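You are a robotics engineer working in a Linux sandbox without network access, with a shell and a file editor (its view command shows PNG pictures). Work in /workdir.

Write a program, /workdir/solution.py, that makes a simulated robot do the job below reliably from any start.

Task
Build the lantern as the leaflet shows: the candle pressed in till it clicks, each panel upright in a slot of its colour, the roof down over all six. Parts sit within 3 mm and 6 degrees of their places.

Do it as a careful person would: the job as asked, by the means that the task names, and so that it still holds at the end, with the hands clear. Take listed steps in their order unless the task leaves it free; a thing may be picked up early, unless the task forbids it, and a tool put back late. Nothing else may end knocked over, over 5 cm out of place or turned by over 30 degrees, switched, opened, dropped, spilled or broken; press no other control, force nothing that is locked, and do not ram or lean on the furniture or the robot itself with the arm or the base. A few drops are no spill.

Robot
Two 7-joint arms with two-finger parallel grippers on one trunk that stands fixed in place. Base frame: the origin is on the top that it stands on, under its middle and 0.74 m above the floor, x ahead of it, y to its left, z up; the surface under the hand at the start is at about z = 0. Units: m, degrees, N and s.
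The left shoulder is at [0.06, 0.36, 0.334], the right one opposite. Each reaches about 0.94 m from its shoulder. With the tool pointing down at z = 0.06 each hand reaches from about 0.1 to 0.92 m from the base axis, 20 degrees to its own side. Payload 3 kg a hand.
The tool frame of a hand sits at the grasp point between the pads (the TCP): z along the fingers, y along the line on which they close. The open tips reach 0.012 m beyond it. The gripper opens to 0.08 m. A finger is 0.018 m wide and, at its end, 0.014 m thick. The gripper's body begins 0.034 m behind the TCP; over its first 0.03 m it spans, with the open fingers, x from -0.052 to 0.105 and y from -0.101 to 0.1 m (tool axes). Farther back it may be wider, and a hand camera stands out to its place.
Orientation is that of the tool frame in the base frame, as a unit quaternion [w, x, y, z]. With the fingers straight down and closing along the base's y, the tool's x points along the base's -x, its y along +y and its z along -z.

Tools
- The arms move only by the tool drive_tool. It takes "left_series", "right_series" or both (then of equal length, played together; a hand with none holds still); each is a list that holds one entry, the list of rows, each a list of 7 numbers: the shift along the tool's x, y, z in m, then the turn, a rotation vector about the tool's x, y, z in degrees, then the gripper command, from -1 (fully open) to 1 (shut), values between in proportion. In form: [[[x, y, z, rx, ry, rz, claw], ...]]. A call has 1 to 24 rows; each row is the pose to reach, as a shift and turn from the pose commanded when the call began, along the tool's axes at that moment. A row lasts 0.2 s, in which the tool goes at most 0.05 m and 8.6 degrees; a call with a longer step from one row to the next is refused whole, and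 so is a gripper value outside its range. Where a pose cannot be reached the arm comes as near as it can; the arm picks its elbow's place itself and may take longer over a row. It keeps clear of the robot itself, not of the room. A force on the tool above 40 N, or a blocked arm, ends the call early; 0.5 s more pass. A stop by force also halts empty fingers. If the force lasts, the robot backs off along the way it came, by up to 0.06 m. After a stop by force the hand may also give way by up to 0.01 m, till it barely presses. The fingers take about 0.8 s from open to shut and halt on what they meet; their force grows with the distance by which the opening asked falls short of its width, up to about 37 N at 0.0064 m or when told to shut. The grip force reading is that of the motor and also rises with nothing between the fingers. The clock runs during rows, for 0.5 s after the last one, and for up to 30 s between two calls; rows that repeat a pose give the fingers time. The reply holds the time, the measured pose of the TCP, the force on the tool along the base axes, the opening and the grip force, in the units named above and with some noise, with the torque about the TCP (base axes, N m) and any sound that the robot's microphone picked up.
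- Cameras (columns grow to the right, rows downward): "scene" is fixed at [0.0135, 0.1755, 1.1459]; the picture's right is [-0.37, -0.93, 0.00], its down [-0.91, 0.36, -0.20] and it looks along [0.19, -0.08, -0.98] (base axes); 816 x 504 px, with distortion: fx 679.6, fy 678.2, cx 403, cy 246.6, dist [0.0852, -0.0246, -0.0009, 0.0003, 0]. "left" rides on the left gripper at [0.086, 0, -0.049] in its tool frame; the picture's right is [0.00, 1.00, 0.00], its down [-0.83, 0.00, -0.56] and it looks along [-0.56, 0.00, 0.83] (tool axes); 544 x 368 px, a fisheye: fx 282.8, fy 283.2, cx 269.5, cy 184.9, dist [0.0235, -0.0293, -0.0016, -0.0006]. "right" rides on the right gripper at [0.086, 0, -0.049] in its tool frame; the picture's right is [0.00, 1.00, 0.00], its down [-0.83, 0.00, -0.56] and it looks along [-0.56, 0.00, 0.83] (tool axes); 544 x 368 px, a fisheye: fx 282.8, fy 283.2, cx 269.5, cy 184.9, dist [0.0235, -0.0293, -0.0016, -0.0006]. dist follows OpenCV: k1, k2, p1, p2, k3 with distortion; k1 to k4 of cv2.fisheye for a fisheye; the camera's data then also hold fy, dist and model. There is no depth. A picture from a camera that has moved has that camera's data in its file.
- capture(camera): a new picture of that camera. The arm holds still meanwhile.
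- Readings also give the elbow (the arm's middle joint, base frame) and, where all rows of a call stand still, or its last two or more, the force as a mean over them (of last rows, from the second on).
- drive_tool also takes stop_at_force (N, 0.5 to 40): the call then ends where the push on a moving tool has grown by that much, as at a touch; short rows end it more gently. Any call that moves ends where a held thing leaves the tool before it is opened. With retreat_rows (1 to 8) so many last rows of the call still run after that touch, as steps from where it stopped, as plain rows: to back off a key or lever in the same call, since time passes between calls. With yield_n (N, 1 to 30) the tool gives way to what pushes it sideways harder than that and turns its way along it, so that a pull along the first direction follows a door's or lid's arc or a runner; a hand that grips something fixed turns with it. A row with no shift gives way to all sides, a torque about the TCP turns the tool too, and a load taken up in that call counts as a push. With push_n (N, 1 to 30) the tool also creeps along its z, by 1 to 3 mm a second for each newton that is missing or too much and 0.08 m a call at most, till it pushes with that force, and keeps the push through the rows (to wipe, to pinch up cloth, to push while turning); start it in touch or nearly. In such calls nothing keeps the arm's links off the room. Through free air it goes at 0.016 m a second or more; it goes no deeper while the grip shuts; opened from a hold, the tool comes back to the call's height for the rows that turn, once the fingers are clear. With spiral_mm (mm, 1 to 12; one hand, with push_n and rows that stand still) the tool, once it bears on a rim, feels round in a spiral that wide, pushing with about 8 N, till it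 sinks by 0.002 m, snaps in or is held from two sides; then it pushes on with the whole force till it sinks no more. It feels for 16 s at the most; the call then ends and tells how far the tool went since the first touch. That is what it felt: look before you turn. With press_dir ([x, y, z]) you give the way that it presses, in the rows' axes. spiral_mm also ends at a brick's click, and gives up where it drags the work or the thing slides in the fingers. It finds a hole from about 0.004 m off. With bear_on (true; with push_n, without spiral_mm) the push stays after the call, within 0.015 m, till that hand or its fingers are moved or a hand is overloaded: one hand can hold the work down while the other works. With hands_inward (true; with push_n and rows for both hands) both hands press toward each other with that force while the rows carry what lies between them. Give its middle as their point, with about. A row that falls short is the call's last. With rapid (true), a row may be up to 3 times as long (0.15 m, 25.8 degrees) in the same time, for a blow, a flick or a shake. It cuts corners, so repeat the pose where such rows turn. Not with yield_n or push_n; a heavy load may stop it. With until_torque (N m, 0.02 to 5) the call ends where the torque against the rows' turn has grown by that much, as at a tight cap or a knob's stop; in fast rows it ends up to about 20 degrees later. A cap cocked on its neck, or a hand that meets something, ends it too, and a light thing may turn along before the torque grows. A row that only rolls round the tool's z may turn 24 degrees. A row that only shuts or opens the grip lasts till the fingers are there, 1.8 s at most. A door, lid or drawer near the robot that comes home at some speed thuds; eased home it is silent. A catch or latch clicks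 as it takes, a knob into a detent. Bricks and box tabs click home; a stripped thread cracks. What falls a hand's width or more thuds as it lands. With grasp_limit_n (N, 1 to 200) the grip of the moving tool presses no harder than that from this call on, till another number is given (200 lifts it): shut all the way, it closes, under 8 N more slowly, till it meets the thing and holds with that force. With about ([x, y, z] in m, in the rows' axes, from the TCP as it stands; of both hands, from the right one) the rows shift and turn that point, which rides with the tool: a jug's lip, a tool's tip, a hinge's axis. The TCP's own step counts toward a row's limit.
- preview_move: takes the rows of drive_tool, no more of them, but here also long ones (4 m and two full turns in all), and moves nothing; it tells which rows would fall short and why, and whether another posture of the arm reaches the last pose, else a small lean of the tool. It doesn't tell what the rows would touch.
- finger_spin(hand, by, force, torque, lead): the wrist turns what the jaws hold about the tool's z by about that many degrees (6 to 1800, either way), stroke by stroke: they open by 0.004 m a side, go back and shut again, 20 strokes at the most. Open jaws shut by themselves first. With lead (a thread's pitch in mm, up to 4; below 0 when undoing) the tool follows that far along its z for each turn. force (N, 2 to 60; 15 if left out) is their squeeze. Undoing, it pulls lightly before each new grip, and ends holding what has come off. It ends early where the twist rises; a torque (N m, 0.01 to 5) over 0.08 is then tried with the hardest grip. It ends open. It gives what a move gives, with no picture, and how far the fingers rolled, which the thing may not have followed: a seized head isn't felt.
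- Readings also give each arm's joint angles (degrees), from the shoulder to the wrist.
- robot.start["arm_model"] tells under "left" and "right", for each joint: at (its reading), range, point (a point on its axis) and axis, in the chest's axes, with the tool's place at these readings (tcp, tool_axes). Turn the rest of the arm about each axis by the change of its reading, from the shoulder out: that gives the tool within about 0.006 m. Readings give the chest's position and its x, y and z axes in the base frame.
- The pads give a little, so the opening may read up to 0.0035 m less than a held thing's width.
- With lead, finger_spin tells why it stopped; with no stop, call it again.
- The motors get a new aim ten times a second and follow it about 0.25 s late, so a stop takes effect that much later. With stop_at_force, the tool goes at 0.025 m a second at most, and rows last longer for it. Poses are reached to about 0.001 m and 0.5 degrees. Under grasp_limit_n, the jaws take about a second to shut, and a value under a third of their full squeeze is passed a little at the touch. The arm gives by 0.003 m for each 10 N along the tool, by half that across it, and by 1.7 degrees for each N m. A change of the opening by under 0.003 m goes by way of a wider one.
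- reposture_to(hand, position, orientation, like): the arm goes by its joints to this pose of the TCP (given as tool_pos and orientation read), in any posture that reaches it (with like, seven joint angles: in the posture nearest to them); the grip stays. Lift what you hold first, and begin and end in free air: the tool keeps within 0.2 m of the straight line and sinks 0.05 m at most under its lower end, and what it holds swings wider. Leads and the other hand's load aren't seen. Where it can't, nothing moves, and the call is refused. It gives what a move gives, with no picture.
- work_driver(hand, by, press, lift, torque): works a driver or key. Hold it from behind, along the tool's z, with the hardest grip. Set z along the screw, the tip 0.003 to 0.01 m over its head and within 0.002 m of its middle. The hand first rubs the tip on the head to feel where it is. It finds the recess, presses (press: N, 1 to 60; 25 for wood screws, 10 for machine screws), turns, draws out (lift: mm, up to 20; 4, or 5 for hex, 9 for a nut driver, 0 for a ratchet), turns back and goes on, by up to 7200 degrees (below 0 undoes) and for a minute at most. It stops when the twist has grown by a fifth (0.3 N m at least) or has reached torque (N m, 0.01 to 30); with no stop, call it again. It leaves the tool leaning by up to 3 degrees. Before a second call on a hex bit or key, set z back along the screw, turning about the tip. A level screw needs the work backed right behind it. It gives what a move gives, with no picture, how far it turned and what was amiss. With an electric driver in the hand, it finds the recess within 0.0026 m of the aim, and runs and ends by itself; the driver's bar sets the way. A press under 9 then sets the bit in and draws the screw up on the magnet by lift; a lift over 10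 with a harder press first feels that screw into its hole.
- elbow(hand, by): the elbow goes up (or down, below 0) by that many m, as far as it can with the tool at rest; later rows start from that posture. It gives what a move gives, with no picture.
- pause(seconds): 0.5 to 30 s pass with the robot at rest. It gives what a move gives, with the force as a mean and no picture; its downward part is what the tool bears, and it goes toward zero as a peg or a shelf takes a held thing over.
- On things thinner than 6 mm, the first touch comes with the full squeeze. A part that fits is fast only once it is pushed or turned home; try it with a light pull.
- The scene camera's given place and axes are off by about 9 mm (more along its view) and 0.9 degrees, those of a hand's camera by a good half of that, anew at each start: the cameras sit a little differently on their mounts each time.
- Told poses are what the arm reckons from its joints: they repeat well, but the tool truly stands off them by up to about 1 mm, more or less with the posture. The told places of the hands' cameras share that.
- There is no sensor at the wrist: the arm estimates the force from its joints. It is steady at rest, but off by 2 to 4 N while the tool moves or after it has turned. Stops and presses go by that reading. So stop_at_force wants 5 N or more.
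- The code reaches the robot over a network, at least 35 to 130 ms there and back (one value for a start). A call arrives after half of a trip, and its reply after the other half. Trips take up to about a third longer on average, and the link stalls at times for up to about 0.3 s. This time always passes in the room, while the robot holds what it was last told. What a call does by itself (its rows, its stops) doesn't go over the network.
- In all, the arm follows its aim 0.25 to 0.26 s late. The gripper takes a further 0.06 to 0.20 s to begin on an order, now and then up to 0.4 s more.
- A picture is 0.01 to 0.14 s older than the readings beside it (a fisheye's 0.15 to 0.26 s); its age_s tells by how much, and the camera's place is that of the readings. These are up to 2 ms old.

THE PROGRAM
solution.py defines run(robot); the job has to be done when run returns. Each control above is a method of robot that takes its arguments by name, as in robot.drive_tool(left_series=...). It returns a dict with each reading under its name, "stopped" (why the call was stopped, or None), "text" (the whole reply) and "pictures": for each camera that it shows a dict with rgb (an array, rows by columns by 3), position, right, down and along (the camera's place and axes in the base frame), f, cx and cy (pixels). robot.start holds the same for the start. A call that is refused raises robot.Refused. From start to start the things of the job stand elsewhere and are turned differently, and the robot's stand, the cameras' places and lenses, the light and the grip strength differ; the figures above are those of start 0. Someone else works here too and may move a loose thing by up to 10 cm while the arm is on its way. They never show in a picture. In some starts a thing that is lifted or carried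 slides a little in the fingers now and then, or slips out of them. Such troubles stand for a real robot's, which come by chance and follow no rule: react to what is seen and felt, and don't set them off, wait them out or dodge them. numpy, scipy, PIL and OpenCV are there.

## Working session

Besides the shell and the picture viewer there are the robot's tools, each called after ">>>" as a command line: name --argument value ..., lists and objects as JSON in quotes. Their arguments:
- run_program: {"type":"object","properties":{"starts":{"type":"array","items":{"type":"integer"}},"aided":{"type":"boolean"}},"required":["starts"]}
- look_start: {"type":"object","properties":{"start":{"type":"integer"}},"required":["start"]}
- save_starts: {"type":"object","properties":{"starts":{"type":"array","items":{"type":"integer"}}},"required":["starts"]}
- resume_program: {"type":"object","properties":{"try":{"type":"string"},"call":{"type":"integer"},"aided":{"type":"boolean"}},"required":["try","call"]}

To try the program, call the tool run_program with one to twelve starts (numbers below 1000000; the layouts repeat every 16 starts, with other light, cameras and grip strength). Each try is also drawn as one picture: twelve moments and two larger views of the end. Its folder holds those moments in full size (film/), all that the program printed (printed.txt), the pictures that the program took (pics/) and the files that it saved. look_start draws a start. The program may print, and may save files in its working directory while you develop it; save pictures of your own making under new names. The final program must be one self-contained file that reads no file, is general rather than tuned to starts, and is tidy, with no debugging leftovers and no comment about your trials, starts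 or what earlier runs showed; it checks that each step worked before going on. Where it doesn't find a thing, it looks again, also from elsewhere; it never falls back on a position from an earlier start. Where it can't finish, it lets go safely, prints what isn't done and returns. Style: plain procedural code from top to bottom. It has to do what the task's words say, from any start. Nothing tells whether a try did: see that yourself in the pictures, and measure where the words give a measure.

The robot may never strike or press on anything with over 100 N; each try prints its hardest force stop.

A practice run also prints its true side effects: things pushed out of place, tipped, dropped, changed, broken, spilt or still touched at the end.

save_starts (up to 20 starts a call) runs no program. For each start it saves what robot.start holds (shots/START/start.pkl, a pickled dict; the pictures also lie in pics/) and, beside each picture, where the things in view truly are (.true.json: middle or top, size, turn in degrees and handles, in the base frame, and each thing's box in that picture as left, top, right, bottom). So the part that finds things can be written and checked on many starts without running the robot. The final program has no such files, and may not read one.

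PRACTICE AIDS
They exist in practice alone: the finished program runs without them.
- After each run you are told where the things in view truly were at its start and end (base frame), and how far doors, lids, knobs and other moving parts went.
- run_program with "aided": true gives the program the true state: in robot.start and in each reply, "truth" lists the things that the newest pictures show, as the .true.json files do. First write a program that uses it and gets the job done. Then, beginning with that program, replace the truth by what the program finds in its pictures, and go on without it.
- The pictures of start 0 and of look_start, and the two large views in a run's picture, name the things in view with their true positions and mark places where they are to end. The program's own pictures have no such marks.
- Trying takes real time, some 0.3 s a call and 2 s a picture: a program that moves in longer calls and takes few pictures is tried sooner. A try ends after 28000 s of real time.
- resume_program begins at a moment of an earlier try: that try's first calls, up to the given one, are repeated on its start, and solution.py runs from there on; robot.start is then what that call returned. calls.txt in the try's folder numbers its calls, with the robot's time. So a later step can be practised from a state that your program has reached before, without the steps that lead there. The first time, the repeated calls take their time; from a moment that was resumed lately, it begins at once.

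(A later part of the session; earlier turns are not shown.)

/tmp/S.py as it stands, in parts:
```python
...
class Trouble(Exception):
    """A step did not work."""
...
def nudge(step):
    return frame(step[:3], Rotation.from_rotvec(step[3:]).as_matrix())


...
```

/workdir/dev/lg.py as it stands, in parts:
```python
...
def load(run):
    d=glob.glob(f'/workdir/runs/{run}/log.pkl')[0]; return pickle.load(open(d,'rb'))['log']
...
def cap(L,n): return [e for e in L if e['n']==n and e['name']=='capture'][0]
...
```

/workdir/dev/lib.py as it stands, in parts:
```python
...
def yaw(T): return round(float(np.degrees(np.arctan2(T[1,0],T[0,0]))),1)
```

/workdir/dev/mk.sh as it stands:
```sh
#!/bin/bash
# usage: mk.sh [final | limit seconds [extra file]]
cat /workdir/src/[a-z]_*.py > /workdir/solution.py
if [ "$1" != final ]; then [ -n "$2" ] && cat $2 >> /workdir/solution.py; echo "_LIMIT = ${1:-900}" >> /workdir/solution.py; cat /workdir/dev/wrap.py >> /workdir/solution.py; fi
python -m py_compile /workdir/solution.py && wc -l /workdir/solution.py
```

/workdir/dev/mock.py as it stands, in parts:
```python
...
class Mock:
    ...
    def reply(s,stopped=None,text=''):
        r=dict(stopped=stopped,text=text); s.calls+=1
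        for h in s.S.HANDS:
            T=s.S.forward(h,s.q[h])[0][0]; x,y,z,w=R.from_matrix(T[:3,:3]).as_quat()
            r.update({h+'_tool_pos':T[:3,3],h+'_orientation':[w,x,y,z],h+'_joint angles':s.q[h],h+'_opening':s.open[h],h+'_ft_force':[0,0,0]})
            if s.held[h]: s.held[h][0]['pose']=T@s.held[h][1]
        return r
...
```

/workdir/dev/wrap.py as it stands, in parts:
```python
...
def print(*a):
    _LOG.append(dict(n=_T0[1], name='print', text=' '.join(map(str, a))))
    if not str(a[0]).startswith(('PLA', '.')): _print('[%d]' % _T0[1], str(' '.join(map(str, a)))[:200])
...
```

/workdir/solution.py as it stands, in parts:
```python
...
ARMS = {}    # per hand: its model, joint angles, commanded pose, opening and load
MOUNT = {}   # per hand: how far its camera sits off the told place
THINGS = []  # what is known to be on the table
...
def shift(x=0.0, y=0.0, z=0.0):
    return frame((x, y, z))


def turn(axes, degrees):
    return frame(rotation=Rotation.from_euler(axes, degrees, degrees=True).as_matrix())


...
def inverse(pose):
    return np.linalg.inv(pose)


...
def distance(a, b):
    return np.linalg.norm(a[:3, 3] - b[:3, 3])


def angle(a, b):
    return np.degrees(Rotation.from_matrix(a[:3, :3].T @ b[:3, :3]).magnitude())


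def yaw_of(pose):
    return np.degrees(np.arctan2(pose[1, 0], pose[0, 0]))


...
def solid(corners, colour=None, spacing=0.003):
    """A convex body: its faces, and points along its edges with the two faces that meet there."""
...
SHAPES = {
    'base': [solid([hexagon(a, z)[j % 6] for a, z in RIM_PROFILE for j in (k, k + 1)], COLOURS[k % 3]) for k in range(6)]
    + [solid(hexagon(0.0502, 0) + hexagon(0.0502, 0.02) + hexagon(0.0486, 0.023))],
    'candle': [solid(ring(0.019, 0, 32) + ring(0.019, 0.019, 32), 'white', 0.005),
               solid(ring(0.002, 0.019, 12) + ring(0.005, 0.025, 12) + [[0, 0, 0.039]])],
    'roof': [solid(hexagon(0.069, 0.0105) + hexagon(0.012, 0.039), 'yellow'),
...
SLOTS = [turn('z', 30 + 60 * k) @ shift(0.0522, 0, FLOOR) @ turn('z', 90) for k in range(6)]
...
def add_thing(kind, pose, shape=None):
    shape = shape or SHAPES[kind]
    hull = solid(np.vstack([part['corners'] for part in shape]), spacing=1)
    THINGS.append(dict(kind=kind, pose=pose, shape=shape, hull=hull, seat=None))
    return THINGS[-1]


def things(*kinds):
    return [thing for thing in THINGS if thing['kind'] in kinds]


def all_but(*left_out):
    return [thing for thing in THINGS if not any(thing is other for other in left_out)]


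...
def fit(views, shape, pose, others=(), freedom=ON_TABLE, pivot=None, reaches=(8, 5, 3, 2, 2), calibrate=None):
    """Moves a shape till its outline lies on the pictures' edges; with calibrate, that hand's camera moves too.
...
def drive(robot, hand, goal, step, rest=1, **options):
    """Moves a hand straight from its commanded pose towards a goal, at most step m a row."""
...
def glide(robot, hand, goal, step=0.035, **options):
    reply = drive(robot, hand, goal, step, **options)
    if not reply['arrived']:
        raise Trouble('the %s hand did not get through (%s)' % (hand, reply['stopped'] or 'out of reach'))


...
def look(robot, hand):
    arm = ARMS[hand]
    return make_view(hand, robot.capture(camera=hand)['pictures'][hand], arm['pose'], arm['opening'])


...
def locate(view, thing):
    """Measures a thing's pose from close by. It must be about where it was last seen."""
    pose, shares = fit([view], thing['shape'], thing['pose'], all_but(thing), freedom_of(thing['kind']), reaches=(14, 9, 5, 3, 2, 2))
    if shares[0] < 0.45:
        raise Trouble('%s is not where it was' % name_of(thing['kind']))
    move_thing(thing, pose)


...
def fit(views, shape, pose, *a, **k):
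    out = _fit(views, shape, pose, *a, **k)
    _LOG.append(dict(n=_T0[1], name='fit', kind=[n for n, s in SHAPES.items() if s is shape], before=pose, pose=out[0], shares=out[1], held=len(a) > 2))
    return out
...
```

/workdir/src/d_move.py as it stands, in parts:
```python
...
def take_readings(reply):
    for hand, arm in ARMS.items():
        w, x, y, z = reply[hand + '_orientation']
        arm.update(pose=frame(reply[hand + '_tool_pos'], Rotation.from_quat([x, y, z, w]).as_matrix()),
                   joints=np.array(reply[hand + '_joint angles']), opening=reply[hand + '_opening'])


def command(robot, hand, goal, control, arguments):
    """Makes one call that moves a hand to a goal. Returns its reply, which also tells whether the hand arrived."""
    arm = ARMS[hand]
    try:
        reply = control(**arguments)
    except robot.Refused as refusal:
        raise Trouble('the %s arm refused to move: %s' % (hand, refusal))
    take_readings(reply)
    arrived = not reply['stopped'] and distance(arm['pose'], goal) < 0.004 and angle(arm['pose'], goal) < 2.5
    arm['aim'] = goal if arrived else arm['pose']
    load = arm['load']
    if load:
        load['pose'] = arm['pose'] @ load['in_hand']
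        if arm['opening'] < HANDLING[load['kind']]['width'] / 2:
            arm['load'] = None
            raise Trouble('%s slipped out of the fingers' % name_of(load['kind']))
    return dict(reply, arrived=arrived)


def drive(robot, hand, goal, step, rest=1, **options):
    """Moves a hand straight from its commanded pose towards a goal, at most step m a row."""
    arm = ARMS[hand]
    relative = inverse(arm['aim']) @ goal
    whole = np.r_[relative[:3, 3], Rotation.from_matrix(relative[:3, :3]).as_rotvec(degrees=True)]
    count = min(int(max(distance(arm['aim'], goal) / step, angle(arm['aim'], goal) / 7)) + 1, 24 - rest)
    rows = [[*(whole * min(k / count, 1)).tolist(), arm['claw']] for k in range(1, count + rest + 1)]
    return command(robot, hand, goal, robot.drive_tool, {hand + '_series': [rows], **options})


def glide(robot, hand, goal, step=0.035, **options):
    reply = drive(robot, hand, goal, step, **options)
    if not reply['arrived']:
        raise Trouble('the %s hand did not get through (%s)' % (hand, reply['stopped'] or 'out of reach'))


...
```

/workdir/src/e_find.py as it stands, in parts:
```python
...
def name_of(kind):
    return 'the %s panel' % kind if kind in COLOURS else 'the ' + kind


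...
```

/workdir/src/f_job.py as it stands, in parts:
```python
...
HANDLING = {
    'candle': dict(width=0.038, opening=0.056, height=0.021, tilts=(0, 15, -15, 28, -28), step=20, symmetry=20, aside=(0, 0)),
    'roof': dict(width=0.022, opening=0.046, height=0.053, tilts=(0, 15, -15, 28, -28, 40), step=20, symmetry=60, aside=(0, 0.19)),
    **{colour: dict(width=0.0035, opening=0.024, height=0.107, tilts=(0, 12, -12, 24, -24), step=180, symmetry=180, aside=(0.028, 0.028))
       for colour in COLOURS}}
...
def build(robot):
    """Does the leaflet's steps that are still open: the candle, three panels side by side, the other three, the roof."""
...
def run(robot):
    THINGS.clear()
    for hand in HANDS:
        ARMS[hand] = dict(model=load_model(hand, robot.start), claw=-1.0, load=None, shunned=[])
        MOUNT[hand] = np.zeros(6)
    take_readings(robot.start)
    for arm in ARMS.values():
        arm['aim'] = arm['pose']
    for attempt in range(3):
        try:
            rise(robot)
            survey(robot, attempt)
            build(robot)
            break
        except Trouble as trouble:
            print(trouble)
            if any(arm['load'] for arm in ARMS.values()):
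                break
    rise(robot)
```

View /workdir/view/a.png

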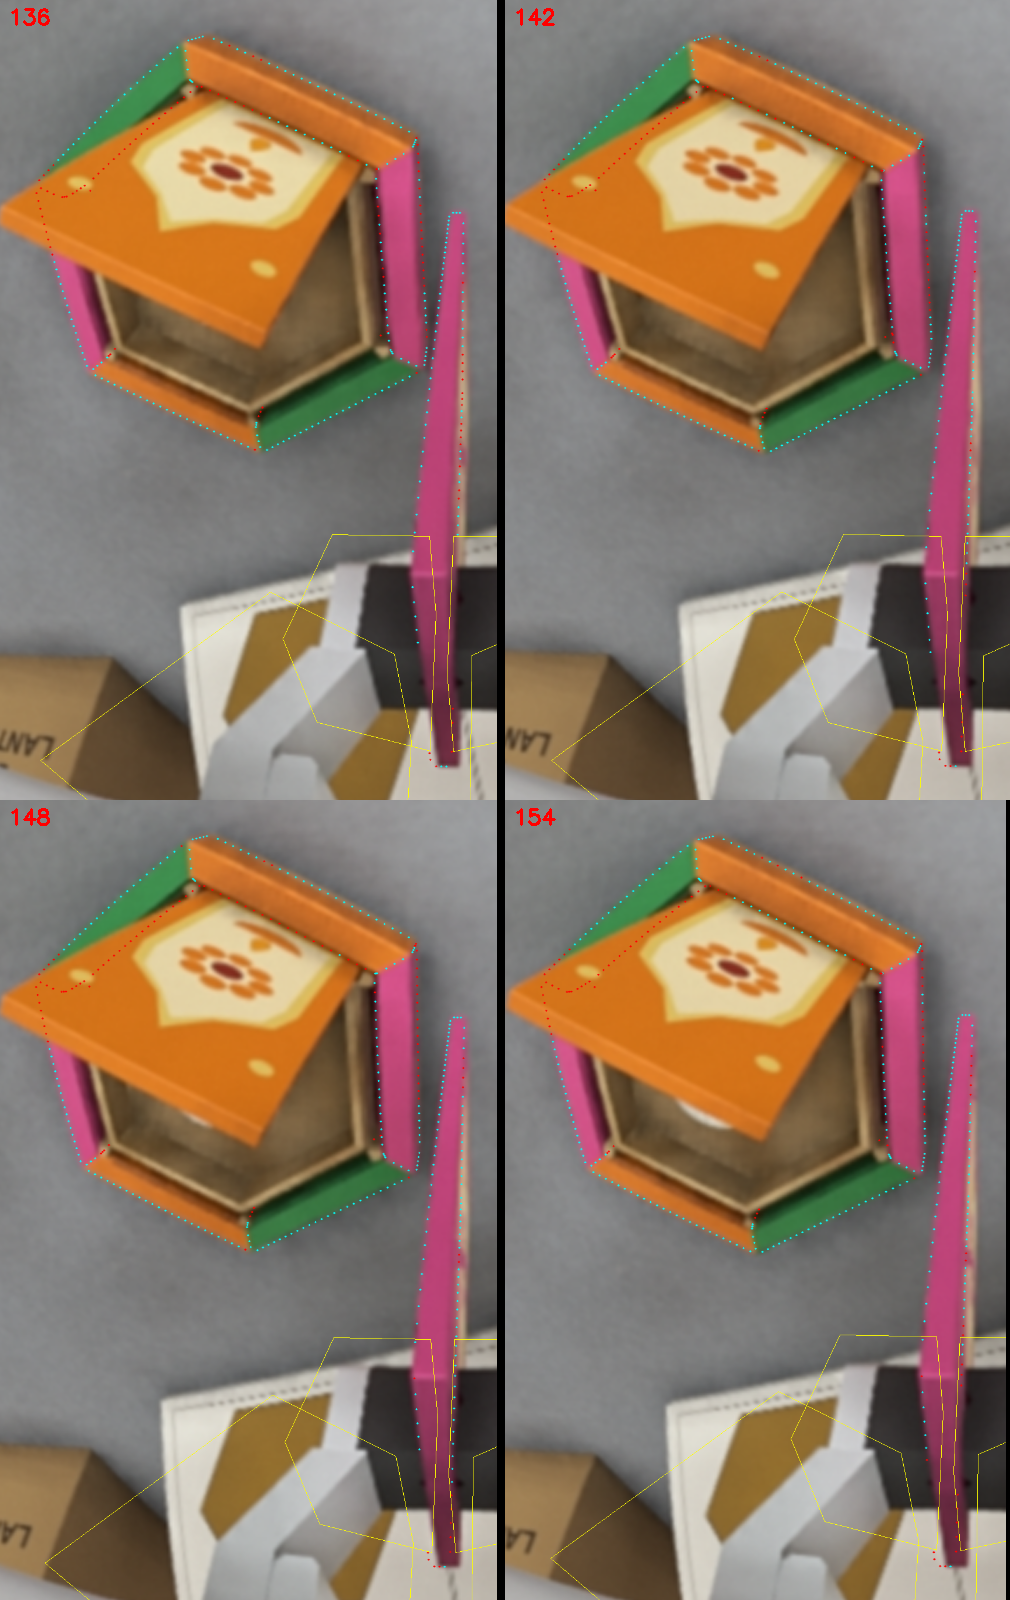

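```bash
cd /workdir/dev; cat > d2.py <<'E'
from lg import *
from scipy.spatial.transform import Rotation as R
S=build('ab')
for run in ('007_start2','007_start3'):
  L=load(run)
  for f in L:
    if f['name']=='fit' and f['held'] and f['kind'] and any(e['n']==f['n'] and e['name']=='capture' for e in L):
        e=cap(L,f['n']); h=e['args']['camera']; a=e['arms'][h]
        if not a['load']: continue
        ih=np.linalg.inv(a['pose'])@f['pose']; d=ih@np.linalg.inv(a['load']['in_hand'])
        tr=[t for t in e['reply']['truth'] if f['kind'][0] in t['name'] or 'base' in t['name']]
        print(run[-1],f['n'],h[0],f['kind'][0],'d',(d[:3,3]*1e3).round(1),R.from_matrix(d[:3,:3]).as_rotvec(degrees=True).round(1),'tool',(a['pose'][:3,3]*1e3).round(1),yaw(a['pose']),'tilt',np.degrees(np.arccos(-a['pose'][2,2])).round(1),'mount',(e['mount'][h]*1e3).round(1))
        for t in tr: print('      ',{k:v for k,v in t.items() if k not in ('box','size')})
E
python d2.py | cut -c1-220
```

```text
2 52 l candle d [ 1.8  0.4 -1.6] [-0.   0.3 -0. ] tool [248.   -2.7  71.6] 136.1 tilt 0.1 mount [ 0.3  1.7  1.2 -1.7 -6.1 11.2]
       {'name': 'lantern base', 'centre': [0.247, -0.003, 0.012], 'yaw': -104.0, 'tilt': 0, 'foot_top_z': [0.0, 0.023]}
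       {'name': 'battery candle', 'centre': [0.246, -0.001, 0.07], 'yaw': -38.0, 'tilt': 0, 'foot_top_z': [0.051, 0.09]}
2 77 r orange d [ 3.5  0.1 -2. ] [ 0.1 -1.1  0. ] tool [304.2  55.3 158.1] -44.4 tilt 0.1 mount [  1.2   2.3   5.5 -11.8   2.4 -12. ]
       {'name': 'lantern base', 'centre': [0.247, -0.003, 0.012], 'yaw': -104.0, 'tilt': 0, 'foot_top_z': [0.0, 0.023]}
       {'name': 'orange panel', 'centre': [0.305, 0.055, 0.108], 'yaw': -44.0, 'tilt': 0, 'foot_top_z': [0.051, 0.166]}
       {'name': 'orange panel', 'centre': [0.389, 0.173, 0.064], 'yaw': -90.0, 'tilt': 0, 'foot_top_z': [0.006, 0.121]}
2 99 r pink d [ 4.2 -0.5 -2.1] [ 0. -2. -0.] tool [325.4 -23.  158.4] -104.1 tilt 0.2 mount [  1.2   2.3   5.5 -11.8   2.4 -12. ]
       {'name': 'lantern base', 'centre': [0.247, -0.003, 0.012], 'yaw': -104.0, 'tilt': 0, 'foot_top_z': [0.0, 0.023]}
       {'name': 'pink panel', 'centre': [0.325, -0.023, 0.109], 'yaw': -104.0, 'tilt': 0, 'foot_top_z': [0.052, 0.167]}
       {'name': 'pink panel', 'centre': [0.388, 0.259, 0.064], 'yaw': -90.0, 'tilt': 0, 'foot_top_z': [0.006, 0.121]}
2 122 r green d [ 4.3 -0.1 -2.1] [ 0.1 -1.9  0.1] tool [269.7 -80.7 158.2] -164.1 tilt 0.3 mount [  1.2   2.3   5.5 -11.8   2.4 -12. ]
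       {'name': 'lantern base', 'centre': [0.247, -0.003, 0.012], 'yaw': -104.0, 'tilt': 0, 'foot_top_z': [0.0, 0.023]}
       {'name': 'green panel', 'centre': [0.388, 0.345, 0.064], 'yaw': -90.0, 'tilt': 0, 'foot_top_z': [0.006, 0.121]}
       {'name': 'green panel', 'centre': [0.269, -0.081, 0.109], 'yaw': -164.0, 'tilt': 0, 'foot_top_z': [0.051, 0.166]}
2 146 l orange d [ 3.1 -0.4 -0.6] [ 0.2 -1.2 -0.2] tool [191.3 -61.1 157.7] -43.5 tilt 0.3 mount [ 0.3  1.7  1.2 -1.7 -6.1 11.2]
       {'name': 'lantern base', 'centre': [0.247, -0.003, 0.012], 'yaw': -104.0, 'tilt': 0, 'foot_top_z': [0.0, 0.023]}
       {'name': 'orange panel', 'centre': [0.284, 0.035, 0.064], 'yaw': -44.0, 'tilt': 0, 'foot_top_z': [0.006, 0.121]}
       {'name': 'orange panel', 'centre': [0.192, -0.062, 0.108], 'yaw': 136.0, 'tilt': 0, 'foot_top_z': [0.05, 0.166]}
2 171 r pink d [ 4.3 -0.3 -0.7] [ 0.1 -1.9 -0. ] tool [170.   16.9 157.8] -103.8 tilt 0.1 mount [  1.2   2.3   5.5 -11.8   2.4 -12. ]
       {'name': 'lantern base', 'centre': [0.247, -0.003, 0.012], 'yaw': -104.0, 'tilt': 0, 'foot_top_z': [0.0, 0.023]}
       {'name': 'pink panel', 'centre': [0.298, -0.016, 0.064], 'yaw': -104.0, 'tilt': 0, 'foot_top_z': [0.006, 0.121]}
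       {'name': 'pink panel', 'centre': [0.17, 0.016, 0.108], 'yaw': -104.0, 'tilt': 0, 'foot_top_z': [0.051, 0.166]}
2 194 r green d [ 3.6 -0.2 -2.6] [-0.  -2.1  0.1] tool [225.4  74.  158. ] -163.8 tilt 0.2 mount [  1.2   2.3   5.5 -11.8   2.4 -12. ]
       {'name': 'lantern base', 'centre': [0.247, -0.003, 0.012], 'yaw': -104.0, 'tilt': 0, 'foot_top_z': [0.0, 0.023]}
       {'name': 'green panel', 'centre': [0.226, 0.074, 0.109], 'yaw': -164.0, 'tilt': 0, 'foot_top_z': [0.051, 0.166]}
       {'name': 'green panel', 'centre': [0.262, -0.053, 0.064], 'yaw': -164.0, 'tilt': 0, 'foot_top_z': [0.006, 0.121]}
2 220 l roof d [-0.1 -0.  -0.6] [-0.1  0.4 -0.1] tool [435.6  15.8 209.1] 95.7 tilt 0.2 mount [ 0.3  1.7  1.2 -1.7 -6.1 11.2]
       {'name': 'lantern base', 'centre': [0.247, -0.003, 0.012], 'yaw': -104.0, 'tilt': 0, 'foot_top_z': [0.0, 0.023]}
       {'name': 'lantern roof', 'centre': [0.435, 0.015, 0.189], 'yaw': -164.0, 'tilt': 0, 'foot_top_z': [0.155, 0.224]}
2 226 l roof d [ 0.  -0.5 -0.5] [-0.   0.5  0.1] tool [438.3  15.1 208.8] 94.9 tilt 0.7 mount [ 0.3  1.7  1.2 -1.7 -6.1 11.2]
       {'name': 'lantern base', 'centre': [0.247, -0.003, 0.012], 'yaw': -104.0, 'tilt': 0, 'foot_top_z': [0.0, 0.023]}
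       {'name': 'lantern roof', 'centre': [0.438, 0.015, 0.189], 'yaw': -165.0, 'tilt': 0, 'foot_top_z': [0.154, 0.224]}
3 55 r candle d [ 0.3 -0.2 -1.3] [0.  0.4 0. ] tool [ 342.2 -219.1   72.6] -139.1 tilt 15.1 mount [ 0.   0.5 -0.8  6.  -4.4  5.5]
       {'name': 'lantern base', 'centre': [0.343, -0.218, 0.012], 'yaw': -19.0, 'tilt': 0, 'foot_top_z': [0.0, 0.023]}
       {'name': 'battery candle', 'centre': [0.342, -0.219, 0.07], 'yaw': -152.0, 'tilt': 0, 'foot_top_z': [0.051, 0.09]}
3 80 l orange d [-0.1  0.   0.6] [0.1 0.2 0.8] tool [ 289.5 -157.4  158. ] 40.9 tilt 0.1 mount [ 6.1  4.3 -4.  -0.7  3.2  2.7]
       {'name': 'lantern base', 'centre': [0.342, -0.219, 0.012], 'yaw': -19.0, 'tilt': 0, 'foot_top_z': [0.0, 0.023]}
       {'name': 'orange panel', 'centre': [0.22, 0.171, 0.064], 'yaw': -95.0, 'tilt': 0, 'foot_top_z': [0.006, 0.121]}
       {'name': 'orange panel', 'centre': [0.29, -0.157, 0.108], 'yaw': -139.0, 'tilt': 0, 'foot_top_z': [0.05, 0.165]}
3 136 l pink d [ 0.3 -0.7 -0.1] [ 0.3 -0.1  1.2] tool [ 367.8 -143.   157.7] 161.5 tilt 0.1 mount [ 6.1  4.3 -4.  -0.7  3.2  2.7]
       {'name': 'lantern base', 'centre': [0.343, -0.219, 0.012], 'yaw': -18.0, 'tilt': 0, 'foot_top_z': [0.0, 0.023]}
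       {'name': 'pink panel', 'centre': [0.367, -0.142, 0.108], 'yaw': -19.0, 'tilt': 0, 'foot_top_z': [0.051, 0.166]}
       {'name': 'pink panel', 'centre': [0.448, -0.046, 0.002], 'yaw': -158.0, 'tilt': 90, 'foot_top_z': [0.0, 0.004]}
3 142 l pink d [ 0.7 -0.  -0.1] [ 0.  -0.2  0.6] tool [ 367.6 -141.4  157.4] 162.8 tilt 0.3 mount [ 6.1  4.3 -4.  -0.7  3.2  2.7]
       {'name': 'lantern base', 'centre': [0.344, -0.219, 0.012], 'yaw': -18.0, 'tilt': 0, 'foot_top_z': [0.0, 0.023]}
       {'name': 'pink panel', 'centre': [0.367, -0.141, 0.108], 'yaw': -17.0, 'tilt': 0, 'foot_top_z': [0.05, 0.166]}
       {'name': 'pink panel', 'centre': [0.448, -0.046, 0.002], 'yaw': -158.0, 'tilt': 90, 'foot_top_z': [0.0, 0.004]}
3 148 l pink d [ 1.  -0.1 -0.1] [-0.  -0.7  0.1] tool [ 368.4 -141.4  157.2] 164.3 tilt 0.2 mount [ 6.1  4.3 -4.  -0.7  3.2  2.7]
       {'name': 'lantern base', 'centre': [0.344, -0.219, 0.012], 'yaw': -18.0, 'tilt': 0, 'foot_top_z': [0.0, 0.023]}
       {'name': 'pink panel', 'centre': [0.367, -0.141, 0.108], 'yaw': -16.0, 'tilt': 0, 'foot_top_z': [0.05, 0.166]}
       {'name': 'pink panel', 'centre': [0.448, -0.046, 0.002], 'yaw': -158.0, 'tilt': 90, 'foot_top_z': [0.0, 0.004]}
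3 154 l pink d [ 0.5  0.2 -0.5] [ 0.  -0.   0.2] tool [ 369.4 -142.1  157.1] 164.1 tilt 0.9 mount [ 6.1  4.3 -4.  -0.7  3.2  2.7]
       {'name': 'lantern base', 'centre': [0.344, -0.219, 0.012], 'yaw': -18.0, 'tilt': 0, 'foot_top_z': [0.0, 0.023]}
       {'name': 'pink panel', 'centre': [0.368, -0.141, 0.108], 'yaw': -16.0, 'tilt': 1, 'foot_top_z': [0.05, 0.166]}
       {'name': 'pink panel', 'centre': [0.448, -0.046, 0.002], 'yaw': -158.0, 'tilt': 90, 'foot_top_z': [0.0, 0.004]}
```

```bash
cd /workdir/dev; cat > res.py <<'E'
# usage: res.py RUN CAPTURE body.py [limit]  -> solution.py that restores the program's state at that capture and runs body(robot)
from lg import *
import base64,subprocess
L=load(sys.argv[1]); n=int(sys.argv[2]); e=cap(L,n)
blob=base64.b64encode(pickle.dumps(dict(arms=e['arms'],mount=e['mount'],things=e['things']))).decode()
open('/tmp/extra.py','w').write('''

def _restore(robot):
    import base64, pickle
    s = pickle.loads(base64.b64decode(%r))
    THINGS.clear(); MOUNT.update(s['mount']); ARMS.update(s['arms'])
    for t in s['things']:
        x = add_thing(t['kind'], t['pose'], None if t['kind'] in SHAPES else [solid(t['corners'], spacing=9)])
        x.update({k: v for k, v in t.items() if k != 'corners'})
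    for a in ARMS.values():
        if a['load']:
            x = min(things(a['load']['kind']), key=lambda t: distance(t['pose'], a['pose'] @ a['load']['in_hand']))
            x['in_hand'] = a['load']['in_hand']; a['load'] = x
''' % blob + open(sys.argv[3]).read() + '''
def run(robot):
    _restore(robot); body(robot)
''')
subprocess.run(['./mk.sh',sys.argv[4] if len(sys.argv)>4 else '800','/tmp/extra.py'])
E
cat > x1.py <<'E'
def body(robot):
    hand='left'; arm=ARMS[hand]; thing=arm['load']; base=things('base')[0]
    seats=[SLOTS[k]@turn('z',y) for k in range(6) for y in (0,180)]
    seat=min(seats,key=lambda s: distance(base['pose']@s,thing['pose'])+angle(base['pose']@s,thing['pose'])/1000)
    G=thing['in_hand']; view_pose=arm['aim']
    tests=[(0,0,0)]+[(x,0,0) for x in (1,-1,2,-2,3,-3)]+[(0,y,0) for y in (1,-1,2,-2,3,-3)]+[(0,0,a) for a in (2,-2,4,-4)]
    for dx,dy,da in tests:
        view=look(robot,hand)
        pose,sh=fit([view],thing['shape'],arm['pose']@G,all_but(thing),np.array([.002,.002,1e-5,1e-5,1e-5,1e-5]),arm['pose'],(9,5,3,2,2))
        thing['pose']=pose; ih=inverse(arm['pose'])@pose
        locate(view,base)
        at=base['pose']@seat@shift(dx/1e3,dy/1e3)@turn('z',da)@inverse(ih)
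        glide(robot,hand,shift(z=.03)@at,.02,rest=0)
        glide(robot,hand,shift(z=.021)@at,rest=3)
        off=(inverse(at)@arm['pose'])[:2,3]*1e3
        r=drive(robot,hand,shift(z=-.006)@at,.003,stop_at_force=15)
        print('T',dx,dy,da,'ih',((ih[:3,3]-G[:3,3])*1e3).round(1),'base',(base['pose'][:2,3]*1e3).round(1),round(yaw_of(base['pose']),1),'off',off.round(1),'z %.1f'%((arm['pose'][2,3]-at[2,3])*1e3),r[hand+'_ft_force'])
        glide(robot,hand,shift(z=.03)@at,.01)
        glide(robot,hand,view_pose,rest=2)
E
python res.py 007_start3 136 x1.py; sed -n 130,140p ../runs/007_start3/calls.txt | cut -c1-150
```

```text
1056 /workdir/solution.py
130 209.6 s capture
131 210.8 s drive_tool
132 212.2 s drive_tool
133 213.8 s drive_tool
134 216.4 s reposture_to
135 218.1 s drive_tool
136 218.1 s capture
137 219.2 s drive_tool
138 220.4 s drive_tool
139 221.9 s drive_tool
140 222.9 s drive_tool
```

>>> resume_program --try "007_start3" --call 136

```text
start 3: the program crashed; ended at 225 s after 5 calls; force stops 0; side effects: lantern pink0 is still touched; picture: runs/008_start3/film.png
truly, at the start (base frame, m): lantern base middle [0.343, -0.218, 0.012], turned -19.0 degrees; pink panel middle [0.205, -0.001, 0.064], turned -95.0 degrees; orange panel middle [0.22, 0.171, 0.064], turned -95.0 degrees; green panel middle [0.428, 0.209, 0.064], turned -116.0 degrees; pink panel middle [0.39, 0.132, 0.064], turned -116.0 degrees; orange panel middle [0.352, 0.054, 0.064], turned -116.0 degrees; green panel middle [0.213, 0.085, 0.064], turned -95.0 degrees; lantern roof middle [0.256, -0.431, 0.034], turned 99.0 degrees; battery candle middle [0.442, -0.395, 0.02], turned -163.0 degrees; candle carton middle [0.64, 0.335, 0.035], turned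 -84.0 degrees; leaflet middle [0.596, -0.15, 0.133], turned -86.0 degrees; panel holder middle [0.39, 0.132, 0.012], turned -116.0 degrees; lantern kit carton middle [0.63, -0.595, 0.075], turned -94.0 degrees
truly, at the end (base frame, m): lantern base middle [0.343, -0.218, 0.012], turned -18.0 degrees; pink panel middle [0.359, -0.168, 0.088], turned -18.0 degrees; orange panel middle [0.221, 0.171, 0.064], turned -95.0 degrees; green panel middle [0.427, 0.209, 0.064], turned -116.0 degrees; pink panel middle [0.448, -0.046, 0.002], turned -158.0 degrees; orange panel middle [0.308, -0.179, 0.064], turned -138.0 degrees; green panel middle [0.213, 0.085, 0.064], turned -95.0 degrees; lantern roof middle [0.256, -0.431, 0.034], turned 99.0 degrees; battery candle middle [0.343, -0.218, 0.026], turned -151.0 degrees; leaflet middle [0.596, -0.15, 0.133], turned -86.0 degrees; panel holder middle [0.214, 0.085, 0.012], turned -95.0 degrees; panel holder middle [0.39, 0.132, 0.012], turned -116.0 degrees; saffron box middle [0.2, -1.095, 0.01], turned -82.0 degrees; cardamom box middle [0.32, -1.115, 0.01], turned -96.0 degrees
[4] T 0 0 0 ih [ 0.1 -0.   0. ] base [ 343.5 -219.1] 161.6 off [-0.3  0.1] z -0.3 [-3.6, 0.5, 12.1]
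calls 5 wall 6 began 08:18:33 built 2
Traceback (most recent call last):
  File "solution.py", line 1051, in run
    _run(_Spy(robot))
    ~~~~^^^^^^^^^^^^^
  File "solution.py", line 1007, in run
    _restore(robot); body(robot)
                     ~~~~^^^^^^^
  File "solution.py", line 1003, in body
    glide(robot,hand,shift(z=.03)@at,.01)
    ~~~~~^^^^^^^^^^^^^^^^^^^^^^^^^^^^^^^^
  File "solution.py", line 594, in glide
    raise Trouble('the %s hand did not get through (%s)' % (hand, reply['stopped'] or 'out of reach'))
<run_path>.Trouble: the left hand did not get through (out of reach)
```

```bash
cd /workdir/dev; python lg.py 008_start3 0 9; python - <<'E'
from lg import *
L=load('008_start3')
for e in L:
    if e['name']=='drive_tool' and e['n']>=4: print(np.array(e['args']['left_series'][0]).round(4)[[0,-1]]); print(e['reply']['text'])
E
```

```text
1 capture left
1    fit ['pink'] [ 367.9 -143.    50.7] 161.5 d [ 0.1  0.  -0. ] [ 0. -0.  0.] [0.7]
1    fit ['base'] [ 343.5 -219.1    0. ] 161.6 d [-1.  -0.5  0. ] [ 0.   0.  -0.1] [0.77]
2 drive l [0.3604, -0.1699, 0.1427] F [-0.7, 1.8, -0.6] op 0.0036 t 219.3  
3 drive l [0.3604, -0.1696, 0.1342] F [-0.7, 3.0, -0.1] op 0.0036 t 220.6  
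4 drive l [0.3606, -0.1711, 0.1127] F [-3.6, 0.5, 12.1] op 0.0036 t 223.4  
4    >> T 0 0 0 ih [ 0.1 -0.   0. ] base [ 343.5 -219.1] 161.6 off [-0.3  0.1] z -0.3 [-3.6, 0.5, 12.1]
5 drive l [0.3598, -0.1688, 0.1369] F [0.7, -1.1, -3.1] op 0.0036 t 225.0  
[[ 0.    -0.     0.003  0.    -0.     0.     1.   ]
 [ 0.    -0.     0.027  0.    -0.     0.     1.   ]]
clock: 223.4
left_tool_pos: [0.3606, -0.1711, 0.1127]
left_orientation: [0.0, 0.161, 0.987, 0.0]
left_ft_force: [-3.6, 0.5, 12.1]
left_torque: [0.41, -0.11, -0.08]
left_opening: 0.0036
left_gripper_force: 25.0
left_joint angles: [60.1, 28.3, 0.4, 114.1, -0.2, 37.7, 42.1]
left_elbow: [0.1699, 0.1669, 0.5731]
right_tool_pos: [0.2129, -0.7694, 0.2702]
right_orientation: [0.12, 0.216, 0.948, 0.204]
right_ft_force: [1.7, -3.3, -3.9]
right_torque: [0.84, 0.06, 0.15]
right_opening: 0.0798
right_gripper_force: 0.1
right_joint angles: [0.4, -24.6, -75.1, 134.8, 0.3, 65.2, -45.1]
right_elbow: [-0.052, -0.4401, 0.6301]
left joints allow a turn about the tool's z of: [280.0, -110.0]
chest position: [0.0, -0.0, 0.334]
chest axes: [[1.0, 0.0, 0.0001], [0.0, 1.0, -0.0001], [-0.0001, 0.0001, 1.0]]
[[ 0.     0.    -0.008 -0.    -0.    -0.023  1.   ]
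 [ 0.001  0.001 -0.03  -0.    -0.    -0.091  1.   ]]
clock: 225.0
left_tool_pos: [0.3598, -0.1688, 0.1369]
left_orientation: [0.0, 0.161, 0.987, 0.0]
left_ft_force: [0.7, -1.1, -3.1]
left_torque: [0.15, -0.06, -0.18]
left_opening: 0.0036
left_gripper_force: 24.3
left_joint angles: [60.0, 25.3, 0.5, 114.7, -0.3, 40.0, 42.1]
left_elbow: [0.164, 0.1777, 0.585]
right_tool_pos: [0.213, -0.7694, 0.2701]
right_orientation: [0.119, 0.216, 0.948, 0.204]
right_ft_force: [1.5, -3.4, -3.7]
right_torque: [0.81, 0.11, 0.18]
right_opening: 0.0798
right_gripper_force: 0.0
right_joint angles: [0.4, -24.6, -75.1, 134.8, 0.3, 65.2, -45.1]
right_elbow: [-0.052, -0.4401, 0.6301]
left joints allow a turn about the tool's z of: [280.0, -110.0]
chest position: [0.0, -0.0, 0.334]
chest axes: [[1.0, 0.0, 0.0], [0.0, 1.0, 0.0], [0.0, 0.0, 1.0]]
```

```bash
cd /workdir; python - <<'E'
p='src/d_move.py'; s=open(p).read()
s=s.replace("""    arm['aim'] = goal if arrived else arm['pose']
""","""    arm['aim'] = goal if not reply['stopped'] and distance(arm['pose'], goal) < 0.008 else arm['pose']
""")
s=s.replace("""    arm = ARMS[hand]
    relative = inverse(arm['aim']) @ goal
""","""    arm = ARMS[hand]
    start = arm['aim']
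    relative = inverse(start) @ goal
""")
s=s.replace("""    count = min(int(max(distance(arm['aim'], goal) / step, angle(arm['aim'], goal) / 7)) + 1, 24 - rest)
""","""    count = min(int(max(distance(start, goal) / step, angle(start, goal) / 7)) + 1, 24 - rest)
""")
s=s.replace("""    return command(robot, hand, goal, robot.drive_tool, {hand + '_series': [rows], **options})
""","""    reply = command(robot, hand, goal, robot.drive_tool, {hand + '_series': [rows], **options})
    if "row's line" in reply['text']:
        share = (inverse(start) @ arm['pose'])[:3, 3] @ whole[:3] / (whole[:3] @ whole[:3] + 1e-9)
        arm['aim'] = start @ nudge(np.r_[whole[:3], np.radians(whole[3:])] * share)
    return reply
""")
open(p,'w').write(s)
E
cd dev; python res.py 007_start3 136 x1.py
```

```text
1061 /workdir/solution.py
```

>>> resume_program --try "007_start3" --call 136

```text
start 3: the program crashed; ended at 297 s after 65 calls; force stops 0; side effects: lantern pink0 is still touched; picture: runs/009_start3/film.png
truly, at the start (base frame, m): lantern base middle [0.343, -0.218, 0.012], turned -19.0 degrees; pink panel middle [0.205, -0.001, 0.064], turned -95.0 degrees; orange panel middle [0.22, 0.171, 0.064], turned -95.0 degrees; green panel middle [0.428, 0.209, 0.064], turned -116.0 degrees; pink panel middle [0.39, 0.132, 0.064], turned -116.0 degrees; orange panel middle [0.352, 0.054, 0.064], turned -116.0 degrees; green panel middle [0.213, 0.085, 0.064], turned -95.0 degrees; lantern roof middle [0.256, -0.431, 0.034], turned 99.0 degrees; battery candle middle [0.442, -0.395, 0.02], turned -163.0 degrees; candle carton middle [0.64, 0.335, 0.035], turned -84.0 degrees; leaflet middle [0.596, -0.15, 0.133], turned -86.0 degrees; panel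 holder middle [0.39, 0.132, 0.012], turned -116.0 degrees; lantern kit carton middle [0.63, -0.595, 0.075], turned -94.0 degrees
truly, at the end (base frame, m): lantern base middle [0.338, -0.223, 0.012], turned -19.0 degrees; pink panel middle [0.355, -0.174, 0.095], turned -19.0 degrees; orange panel middle [0.221, 0.171, 0.064], turned -95.0 degrees; green panel middle [0.427, 0.209, 0.064], turned -116.0 degrees; pink panel middle [0.448, -0.046, 0.002], turned -158.0 degrees; orange panel middle [0.303, -0.184, 0.064], turned -139.0 degrees; green panel middle [0.213, 0.085, 0.064], turned -95.0 degrees; lantern roof middle [0.256, -0.431, 0.034], turned 99.0 degrees; battery candle middle [0.338, -0.223, 0.026], turned -151.0 degrees; leaflet middle [0.596, -0.15, 0.133], turned -86.0 degrees; panel holder middle [0.214, 0.085, 0.012], turned -95.0 degrees; panel holder middle [0.39, 0.132, 0.012], turned -116.0 degrees; saffron box middle [0.2, -1.095, 0.01], turned -82.0 degrees; cardamom box middle [0.32, -1.115, 0.01], turned -96.0 degrees
[4] T 0 0 0 ih [0.3 0.  0. ] base [ 343.4 -219. ] 161.6 off [-0.2 -0.3] z -0.4 [-3.8, 0.5, 12.6]
[10] T 1 0 0 ih [0.1 0.2 0. ] base [ 343.3 -218.7] 161.5 off [-0.3 -0.4] z -0.2 [-0.1, -0.1, 2.3]
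[16] T -1 0 0 ih [ 0.5 -0.3 -0. ] base [ 342.6 -219.5] 161.7 off [-0.2 -1. ] z 15.2 [0.4, 1.2, 0.9]
[22] T 2 0 0 ih [ 0.7 -0.2 -0. ] base [ 342.6 -220.4] 161.4 off [-0.8 -1.3] z 15.1 [3.8, -0.6, -1.2]
[28] T -2 0 0 ih [ 0.6 -0.3 -0. ] base [ 341.8 -220.3] 161.9 off [-1.  -1.3] z 0.2 [0.1, 1.2, 0.7]
[34] T 3 0 0 ih [ 0.5 -0.1  0. ] base [ 341.8 -221. ] 161.6 off [-1.  -1.9] z 15.3 [0.2, 1.1, 0.7]
[40] T -3 0 0 ih [ 0.1 -0.4  0. ] base [ 341.6 -221.6] 161.6 off [-1.  -1.8] z 0.3 [-2.0, 2.1, 2.2]
[46] T 0 1 0 ih [ 0.6 -0.4 -0. ] base [ 340.7 -222.8] 161.3 off [-2.1 -2.2] z 17.3 [0.2, -0.8, 0.7]
[52] T 0 -1 0 ih [1.3 0.  0. ] base [ 340.9 -222.8] 161.3 off [-1.9 -1.9] z -0.1 [-2.1, 2.5, 12.3]
[58] T 0 2 0 ih [ 0.8 -0.3  0. ] base [ 338.5 -223. ] 161.3 off [-2.  -1.9] z 17.2 [-0.6, -0.3, 1.4]
[64] T 0 -2 0 ih [1.  0.1 0. ] base [ 338.6 -223. ] 161.2 off [-1.8 -2.7] z 13.1 [0.8, 0.0, 0.0]
calls 65 wall 65 began 08:19:41 built 2
Traceback (most recent call last):
  File "solution.py", line 1056, in run
    _run(_Spy(robot))
    ~~~~^^^^^^^^^^^^^
  File "solution.py", line 1012, in run
    _restore(robot); body(robot)
                     ~~~~^^^^^^^
  File "solution.py", line 1008, in body
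    glide(robot,hand,shift(z=.03)@at,.01)
    ~~~~~^^^^^^^^^^^^^^^^^^^^^^^^^^^^^^^^
  File "solution.py", line 599, in glide
    raise Trouble('the %s hand did not get through (%s)' % (hand, reply['stopped'] or 'out of reach'))
<run_path>.Trouble: the left hand did not get through (out of reach)
```

```bash
cd /workdir; python - <<'E'
p='src/d_move.py'; s=open(p).read()
a=s.index('def command'); b=s.index('def glide')
s=s[:a]+'''def command(robot, hand, goal, control, arguments):
    """Makes one call that moves a hand to a goal. Returns its reply, which also tells whether the hand arrived."""
    arm = ARMS[hand]
    try:
        reply = control(**arguments)
    except robot.Refused as refusal:
        raise Trouble('the %s arm refused to move: %s' % (hand, refusal))
    take_readings(reply)
    load = arm['load']
    if load:
        load['pose'] = arm['pose'] @ load['in_hand']
        if arm['opening'] < HANDLING[load['kind']]['width'] / 2:
            arm['load'] = None
            raise Trouble('%s slipped out of the fingers' % name_of(load['kind']))
    return dict(reply, arrived=not reply['stopped'] and distance(arm['pose'], goal) < 0.005 and angle(arm['pose'], goal) < 2.5)


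def drive(robot, hand, goal, step, rest=1, **options):
    """Moves a hand straight towards a goal, at most step m a row."""
    arm = ARMS[hand]
    relative = inverse(arm['pose']) @ goal
    whole = np.r_[relative[:3, 3], Rotation.from_matrix(relative[:3, :3]).as_rotvec(degrees=True)]
    count = min(int(max(distance(arm['pose'], goal) / step, angle(arm['pose'], goal) / 7)) + 1, 24 - rest)
    rows = [[*(whole * min(k / count, 1)).tolist(), arm['claw']] for k in range(1, count + rest + 1)]
    return command(robot, hand, goal, robot.drive_tool, {hand + '_series': [rows], **options})


'''+s[b:]
s=s.replace("arm['aim']","arm['pose']")
open(p,'w').write(s)
p='src/f_job.py'; s=open(p).read()
s=s.replace("""    for arm in ARMS.values():
        arm['aim'] = arm['pose']
""","").replace("arm['aim']","arm['pose']")
open(p,'w').write(s)
E
cd dev; cat > x1.py <<'E'
def body(robot):
    hand='left'; arm=ARMS[hand]; thing=arm['load']; base=things('base')[0]
    seats=[SLOTS[k]@turn('z',y) for k in range(6) for y in (0,180)]
    seat=min(seats,key=lambda s: distance(base['pose']@s,thing['pose'])+angle(base['pose']@s,thing['pose'])/1000)
    G=thing['in_hand']; view_pose=arm['pose']
    tests=[(x,0,0) for x in (0,.5,-.5,1,-1,1.5,-1.5,2,-2,3,-3)]+[(0,y,0) for y in (1,-1,2,-2,3,-3)]+[(0,0,a) for a in (1,-1,2,-2,4,-4)]
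    for dx,dy,da in tests:
        view=look(robot,hand)
        pose,sh=fit([view],thing['shape'],arm['pose']@G,all_but(thing),np.array([.002,.002,1e-5,1e-5,1e-5,1e-5]),arm['pose'],(9,5,3,2,2))
        thing['pose']=pose; ih=inverse(arm['pose'])@pose
        locate(view,base); S=base['pose']@seat
        at=S@shift(dx/1e3,dy/1e3)@turn('z',da)@inverse(ih)
        glide(robot,hand,shift(z=.03)@at,.02,rest=0)
        glide(robot,hand,shift(z=.021)@at,rest=1)
        o=lambda: (np.r_[(inverse(S)@arm['pose']@ih)[:2,3]*1e3,yaw_of(inverse(S)@arm['pose']@ih)]).round(1)
        o1=o()
        glide(robot,hand,shift(z=.0185)@at,rest=1)
        o2=o()
        r=drive(robot,hand,shift(z=-.012)@at,.003,stop_at_force=15)
        print('T',dx,dy,da,'ih',((ih[:2,3]-G[:2,3])*1e3).round(1),'base',(base['pose'][:2,3]*1e3).round(1),round(yaw_of(base['pose']),1),'off',o1,o2,o(),'z %.1f'%((arm['pose'][2,3]-at[2,3])*1e3),r[hand+'_ft_force'])
        drive(robot,hand,shift(z=at[2,3]+.03-arm['pose'][2,3])@arm['pose'],.01)
        glide(robot,hand,view_pose,rest=2)
E
python res.py 007_start3 136 x1.py
```

```text
1055 /workdir/solution.py
```

>>> resume_program --try "007_start3" --call 136

```text
start 3: the program ran to its end; ended at 397 s after 161 calls; force stops 0; side effects: lantern pink0 is still touched; picture: runs/010_start3/film.png
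truly, at the start (base frame, m): lantern base middle [0.343, -0.218, 0.012], turned -19.0 degrees; pink panel middle [0.205, -0.001, 0.064], turned -95.0 degrees; orange panel middle [0.22, 0.171, 0.064], turned -95.0 degrees; green panel middle [0.428, 0.209, 0.064], turned -116.0 degrees; pink panel middle [0.39, 0.132, 0.064], turned -116.0 degrees; orange panel middle [0.352, 0.054, 0.064], turned -116.0 degrees; green panel middle [0.213, 0.085, 0.064], turned -95.0 degrees; lantern roof middle [0.256, -0.431, 0.034], turned 99.0 degrees; battery candle middle [0.442, -0.395, 0.02], turned -163.0 degrees; candle carton middle [0.64, 0.335, 0.035], turned -84.0 degrees; leaflet middle [0.596, -0.15, 0.133], turned -86.0 degrees; panel holder middle [0.39, 0.132, 0.012], turned -116.0 degrees; lantern kit carton middle [0.63, -0.595, 0.075], turned -94.0 degrees
truly, at the end (base frame, m): lantern base middle [0.342, -0.215, 0.012], turned -16.0 degrees; pink panel middle [0.339, -0.133, 0.128], turned -19.0 degrees; orange panel middle [0.221, 0.171, 0.064], turned -95.0 degrees; green panel middle [0.427, 0.209, 0.064], turned -116.0 degrees; pink panel middle [0.448, -0.046, 0.002], turned -158.0 degrees; orange panel middle [0.305, -0.178, 0.064], turned -136.0 degrees; green panel middle [0.213, 0.085, 0.064], turned -95.0 degrees; lantern roof middle [0.256, -0.431, 0.034], turned 99.0 degrees; battery candle middle [0.342, -0.215, 0.026], turned -148.0 degrees; leaflet middle [0.596, -0.15, 0.133], turned -86.0 degrees; panel holder middle [0.39, 0.132, 0.012], turned -116.0 degrees; panel holder middle [0.214, 0.085, 0.012], turned -95.0 degrees; saffron box middle [0.2, -1.095, 0.01], turned -82.0 degrees; cardamom box middle [0.32, -1.115, 0.01],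 turned -96.0 degrees
 [-2.4  0.  -0. ] z 13.9 [1.6, -0.8, 1.7]
[40] T 1.5 0 0 ih [ 1.9 -0.7] base [ 342.5 -216.9] 162.2 off [ 0.  -0.2  0.2] [ 2.2 -0.2 -0.3] [-0.1  0.4  0.2] z 12.8 [-1.4, -1.2, 1.0]
[47] T -1.5 0 0 ih [ 0.5 -1.1] base [ 342.7 -216.5] 162.3 off [-0.6  0.9 -0. ] [-1.3 -0.5 -0. ] [-2.4  0.1 -0. ] z 11.3 [-0.4, 0.5, -0.6]
[54] T 2 0 0 ih [ 0.7 -1.8] base [ 342.7 -215.5] 162.7 off [ 2.7 -0.2  0.2] [ 1.9 -0.2  0.2] [-0.8  1.7  0.2] z 10.9 [-1.9, -0.1, 0.6]
[61] T -2 0 0 ih [-1.  -1.1] base [ 343. -215.] 162.9 off [-1.3  0.1  0.5] [-1.4  0.2 -0. ] [-4.   0.3 -0. ] z 10.2 [0.9, -0.7, 0.2]
[68] T 3 0 0 ih [-1.1 -1.6] base [ 342.9 -213.9] 163.0 off [ 3.3  0.1 -0.2] [2.3 0.1 0.4] [1.2 1.1 0.2] z 11.1 [-1.3, -2.2, 0.0]
[75] T -3 0 0 ih [-0.9 -1.7] base [ 343.2 -213.4] 163.3 off [-3.1 -0.7 -0.1] [-2.7  0.1  0.3] [-4.9  0.4  0.3] z 8.7 [0.4, -0.2, 1.7]
[82] T 0 1 0 ih [-0.6 -1.7] base [ 343.3 -212.5] 163.7 off [ 0.5  1.7 -0.1] [-0.2  0.4  0.4] [-2.7  2.6 -0.2] z 8.9 [-0.7, -0.5, 1.4]
[89] T 0 -1 0 ih [-0.1 -1.7] base [ 342.9 -213.1] 163.9 off [ 0.2 -0.8 -0.3] [ 0.7 -1.7  0.3] [-0.6 -0.5  0.3] z 15.7 [0.7, -0.4, 0.3]
[96] T 0 2 0 ih [-0.2 -1.8] base [ 343. -213.] 163.8 off [ 0.5  2.1 -0.1] [ 0.7  1.1 -0.1] [-1.9  3.7 -0.1] z 9.2 [2.1, -0.7, 3.4]
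[103] T 0 -2 0 ih [-0. -2.] base [ 342.7 -213.6] 164.1 off [-0.6 -2.3  0.2] [ 0.5 -1.1  0.2] [ 0.1 -1.3  0.2] z 14.3 [0.1, 0.9, 0.3]
[110] T 0 3 0 ih [-0.5 -2.4] base [ 342.7 -213.8] 164.1 off [0.4 2.8 0.1] [-0.2  3.2  0.2] [-3.7  3.9  0.2] z 8.8 [-0.5, 0.5, 0.5]
[117] T 0 -3 0 ih [-0.2 -2.5] base [ 342.4 -214.9] 164.3 off [ 1.2 -2.8  0.1] [-0.7 -3.6  0.1] [-1.2 -3.7  0.1] z 12.0 [0.9, -1.9, 0.0]
[124] T 0 0 1 ih [-0.2 -2.7] base [ 342.4 -214.8] 164.4 off [-0.3  1.2  1.3] [-0.  -0.8  0.8] [-3.2  0.9  0.8] z 10.0 [0.6, 1.1, -1.9]
[131] T 0 0 -1 ih [-0.3 -2.9] base [ 342.5 -214.8] 164.4 off [-0.6 -0.4 -1. ] [ 0.6 -0.1 -1. ] [-1.1  0.6 -1.1] z 9.3 [-1.6, -0.3, 1.2]
[138] T 0 0 2 ih [-2.2 -3.2] base [ 341.9 -214.8] 164.4 off [ 0.  -0.5  1.8] [-0.   0.6  1.8] [-1.   1.   2.3] z 7.6 [0.2, 0.4, -0.3]
[145] T 0 0 -2 ih [-0.1 -3.4] base [ 342.3 -214.6] 164.5 off [ 0.4 -0.6 -1.8] [ 0.4 -0.1 -2.3] [-2.4  0.7 -2.3] z 5.0 [-0.8, -0.7, -0.7]
[152] T 0 0 4 ih [ 0.  -3.7] base [ 342.3 -214.7] 164.4 off [0.3 0.1 4.3] [-0.3  1.   4.3] [-1.  -0.3  3.6] z 2.5 [0.3, 0.5, -0.8]
[159] T 0 0 -4 ih [-0.2 -4.5] base [ 342.1 -214.7] 164.6 off [-0.4 -0.4 -3.9] [ 0.6 -0.1 -3.9] [ 0.4  0.  -3.9] z -10.6 [-1.5, 1.3, 3.6]
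calls 161 wall 141 began 08:21:37 built 2
```

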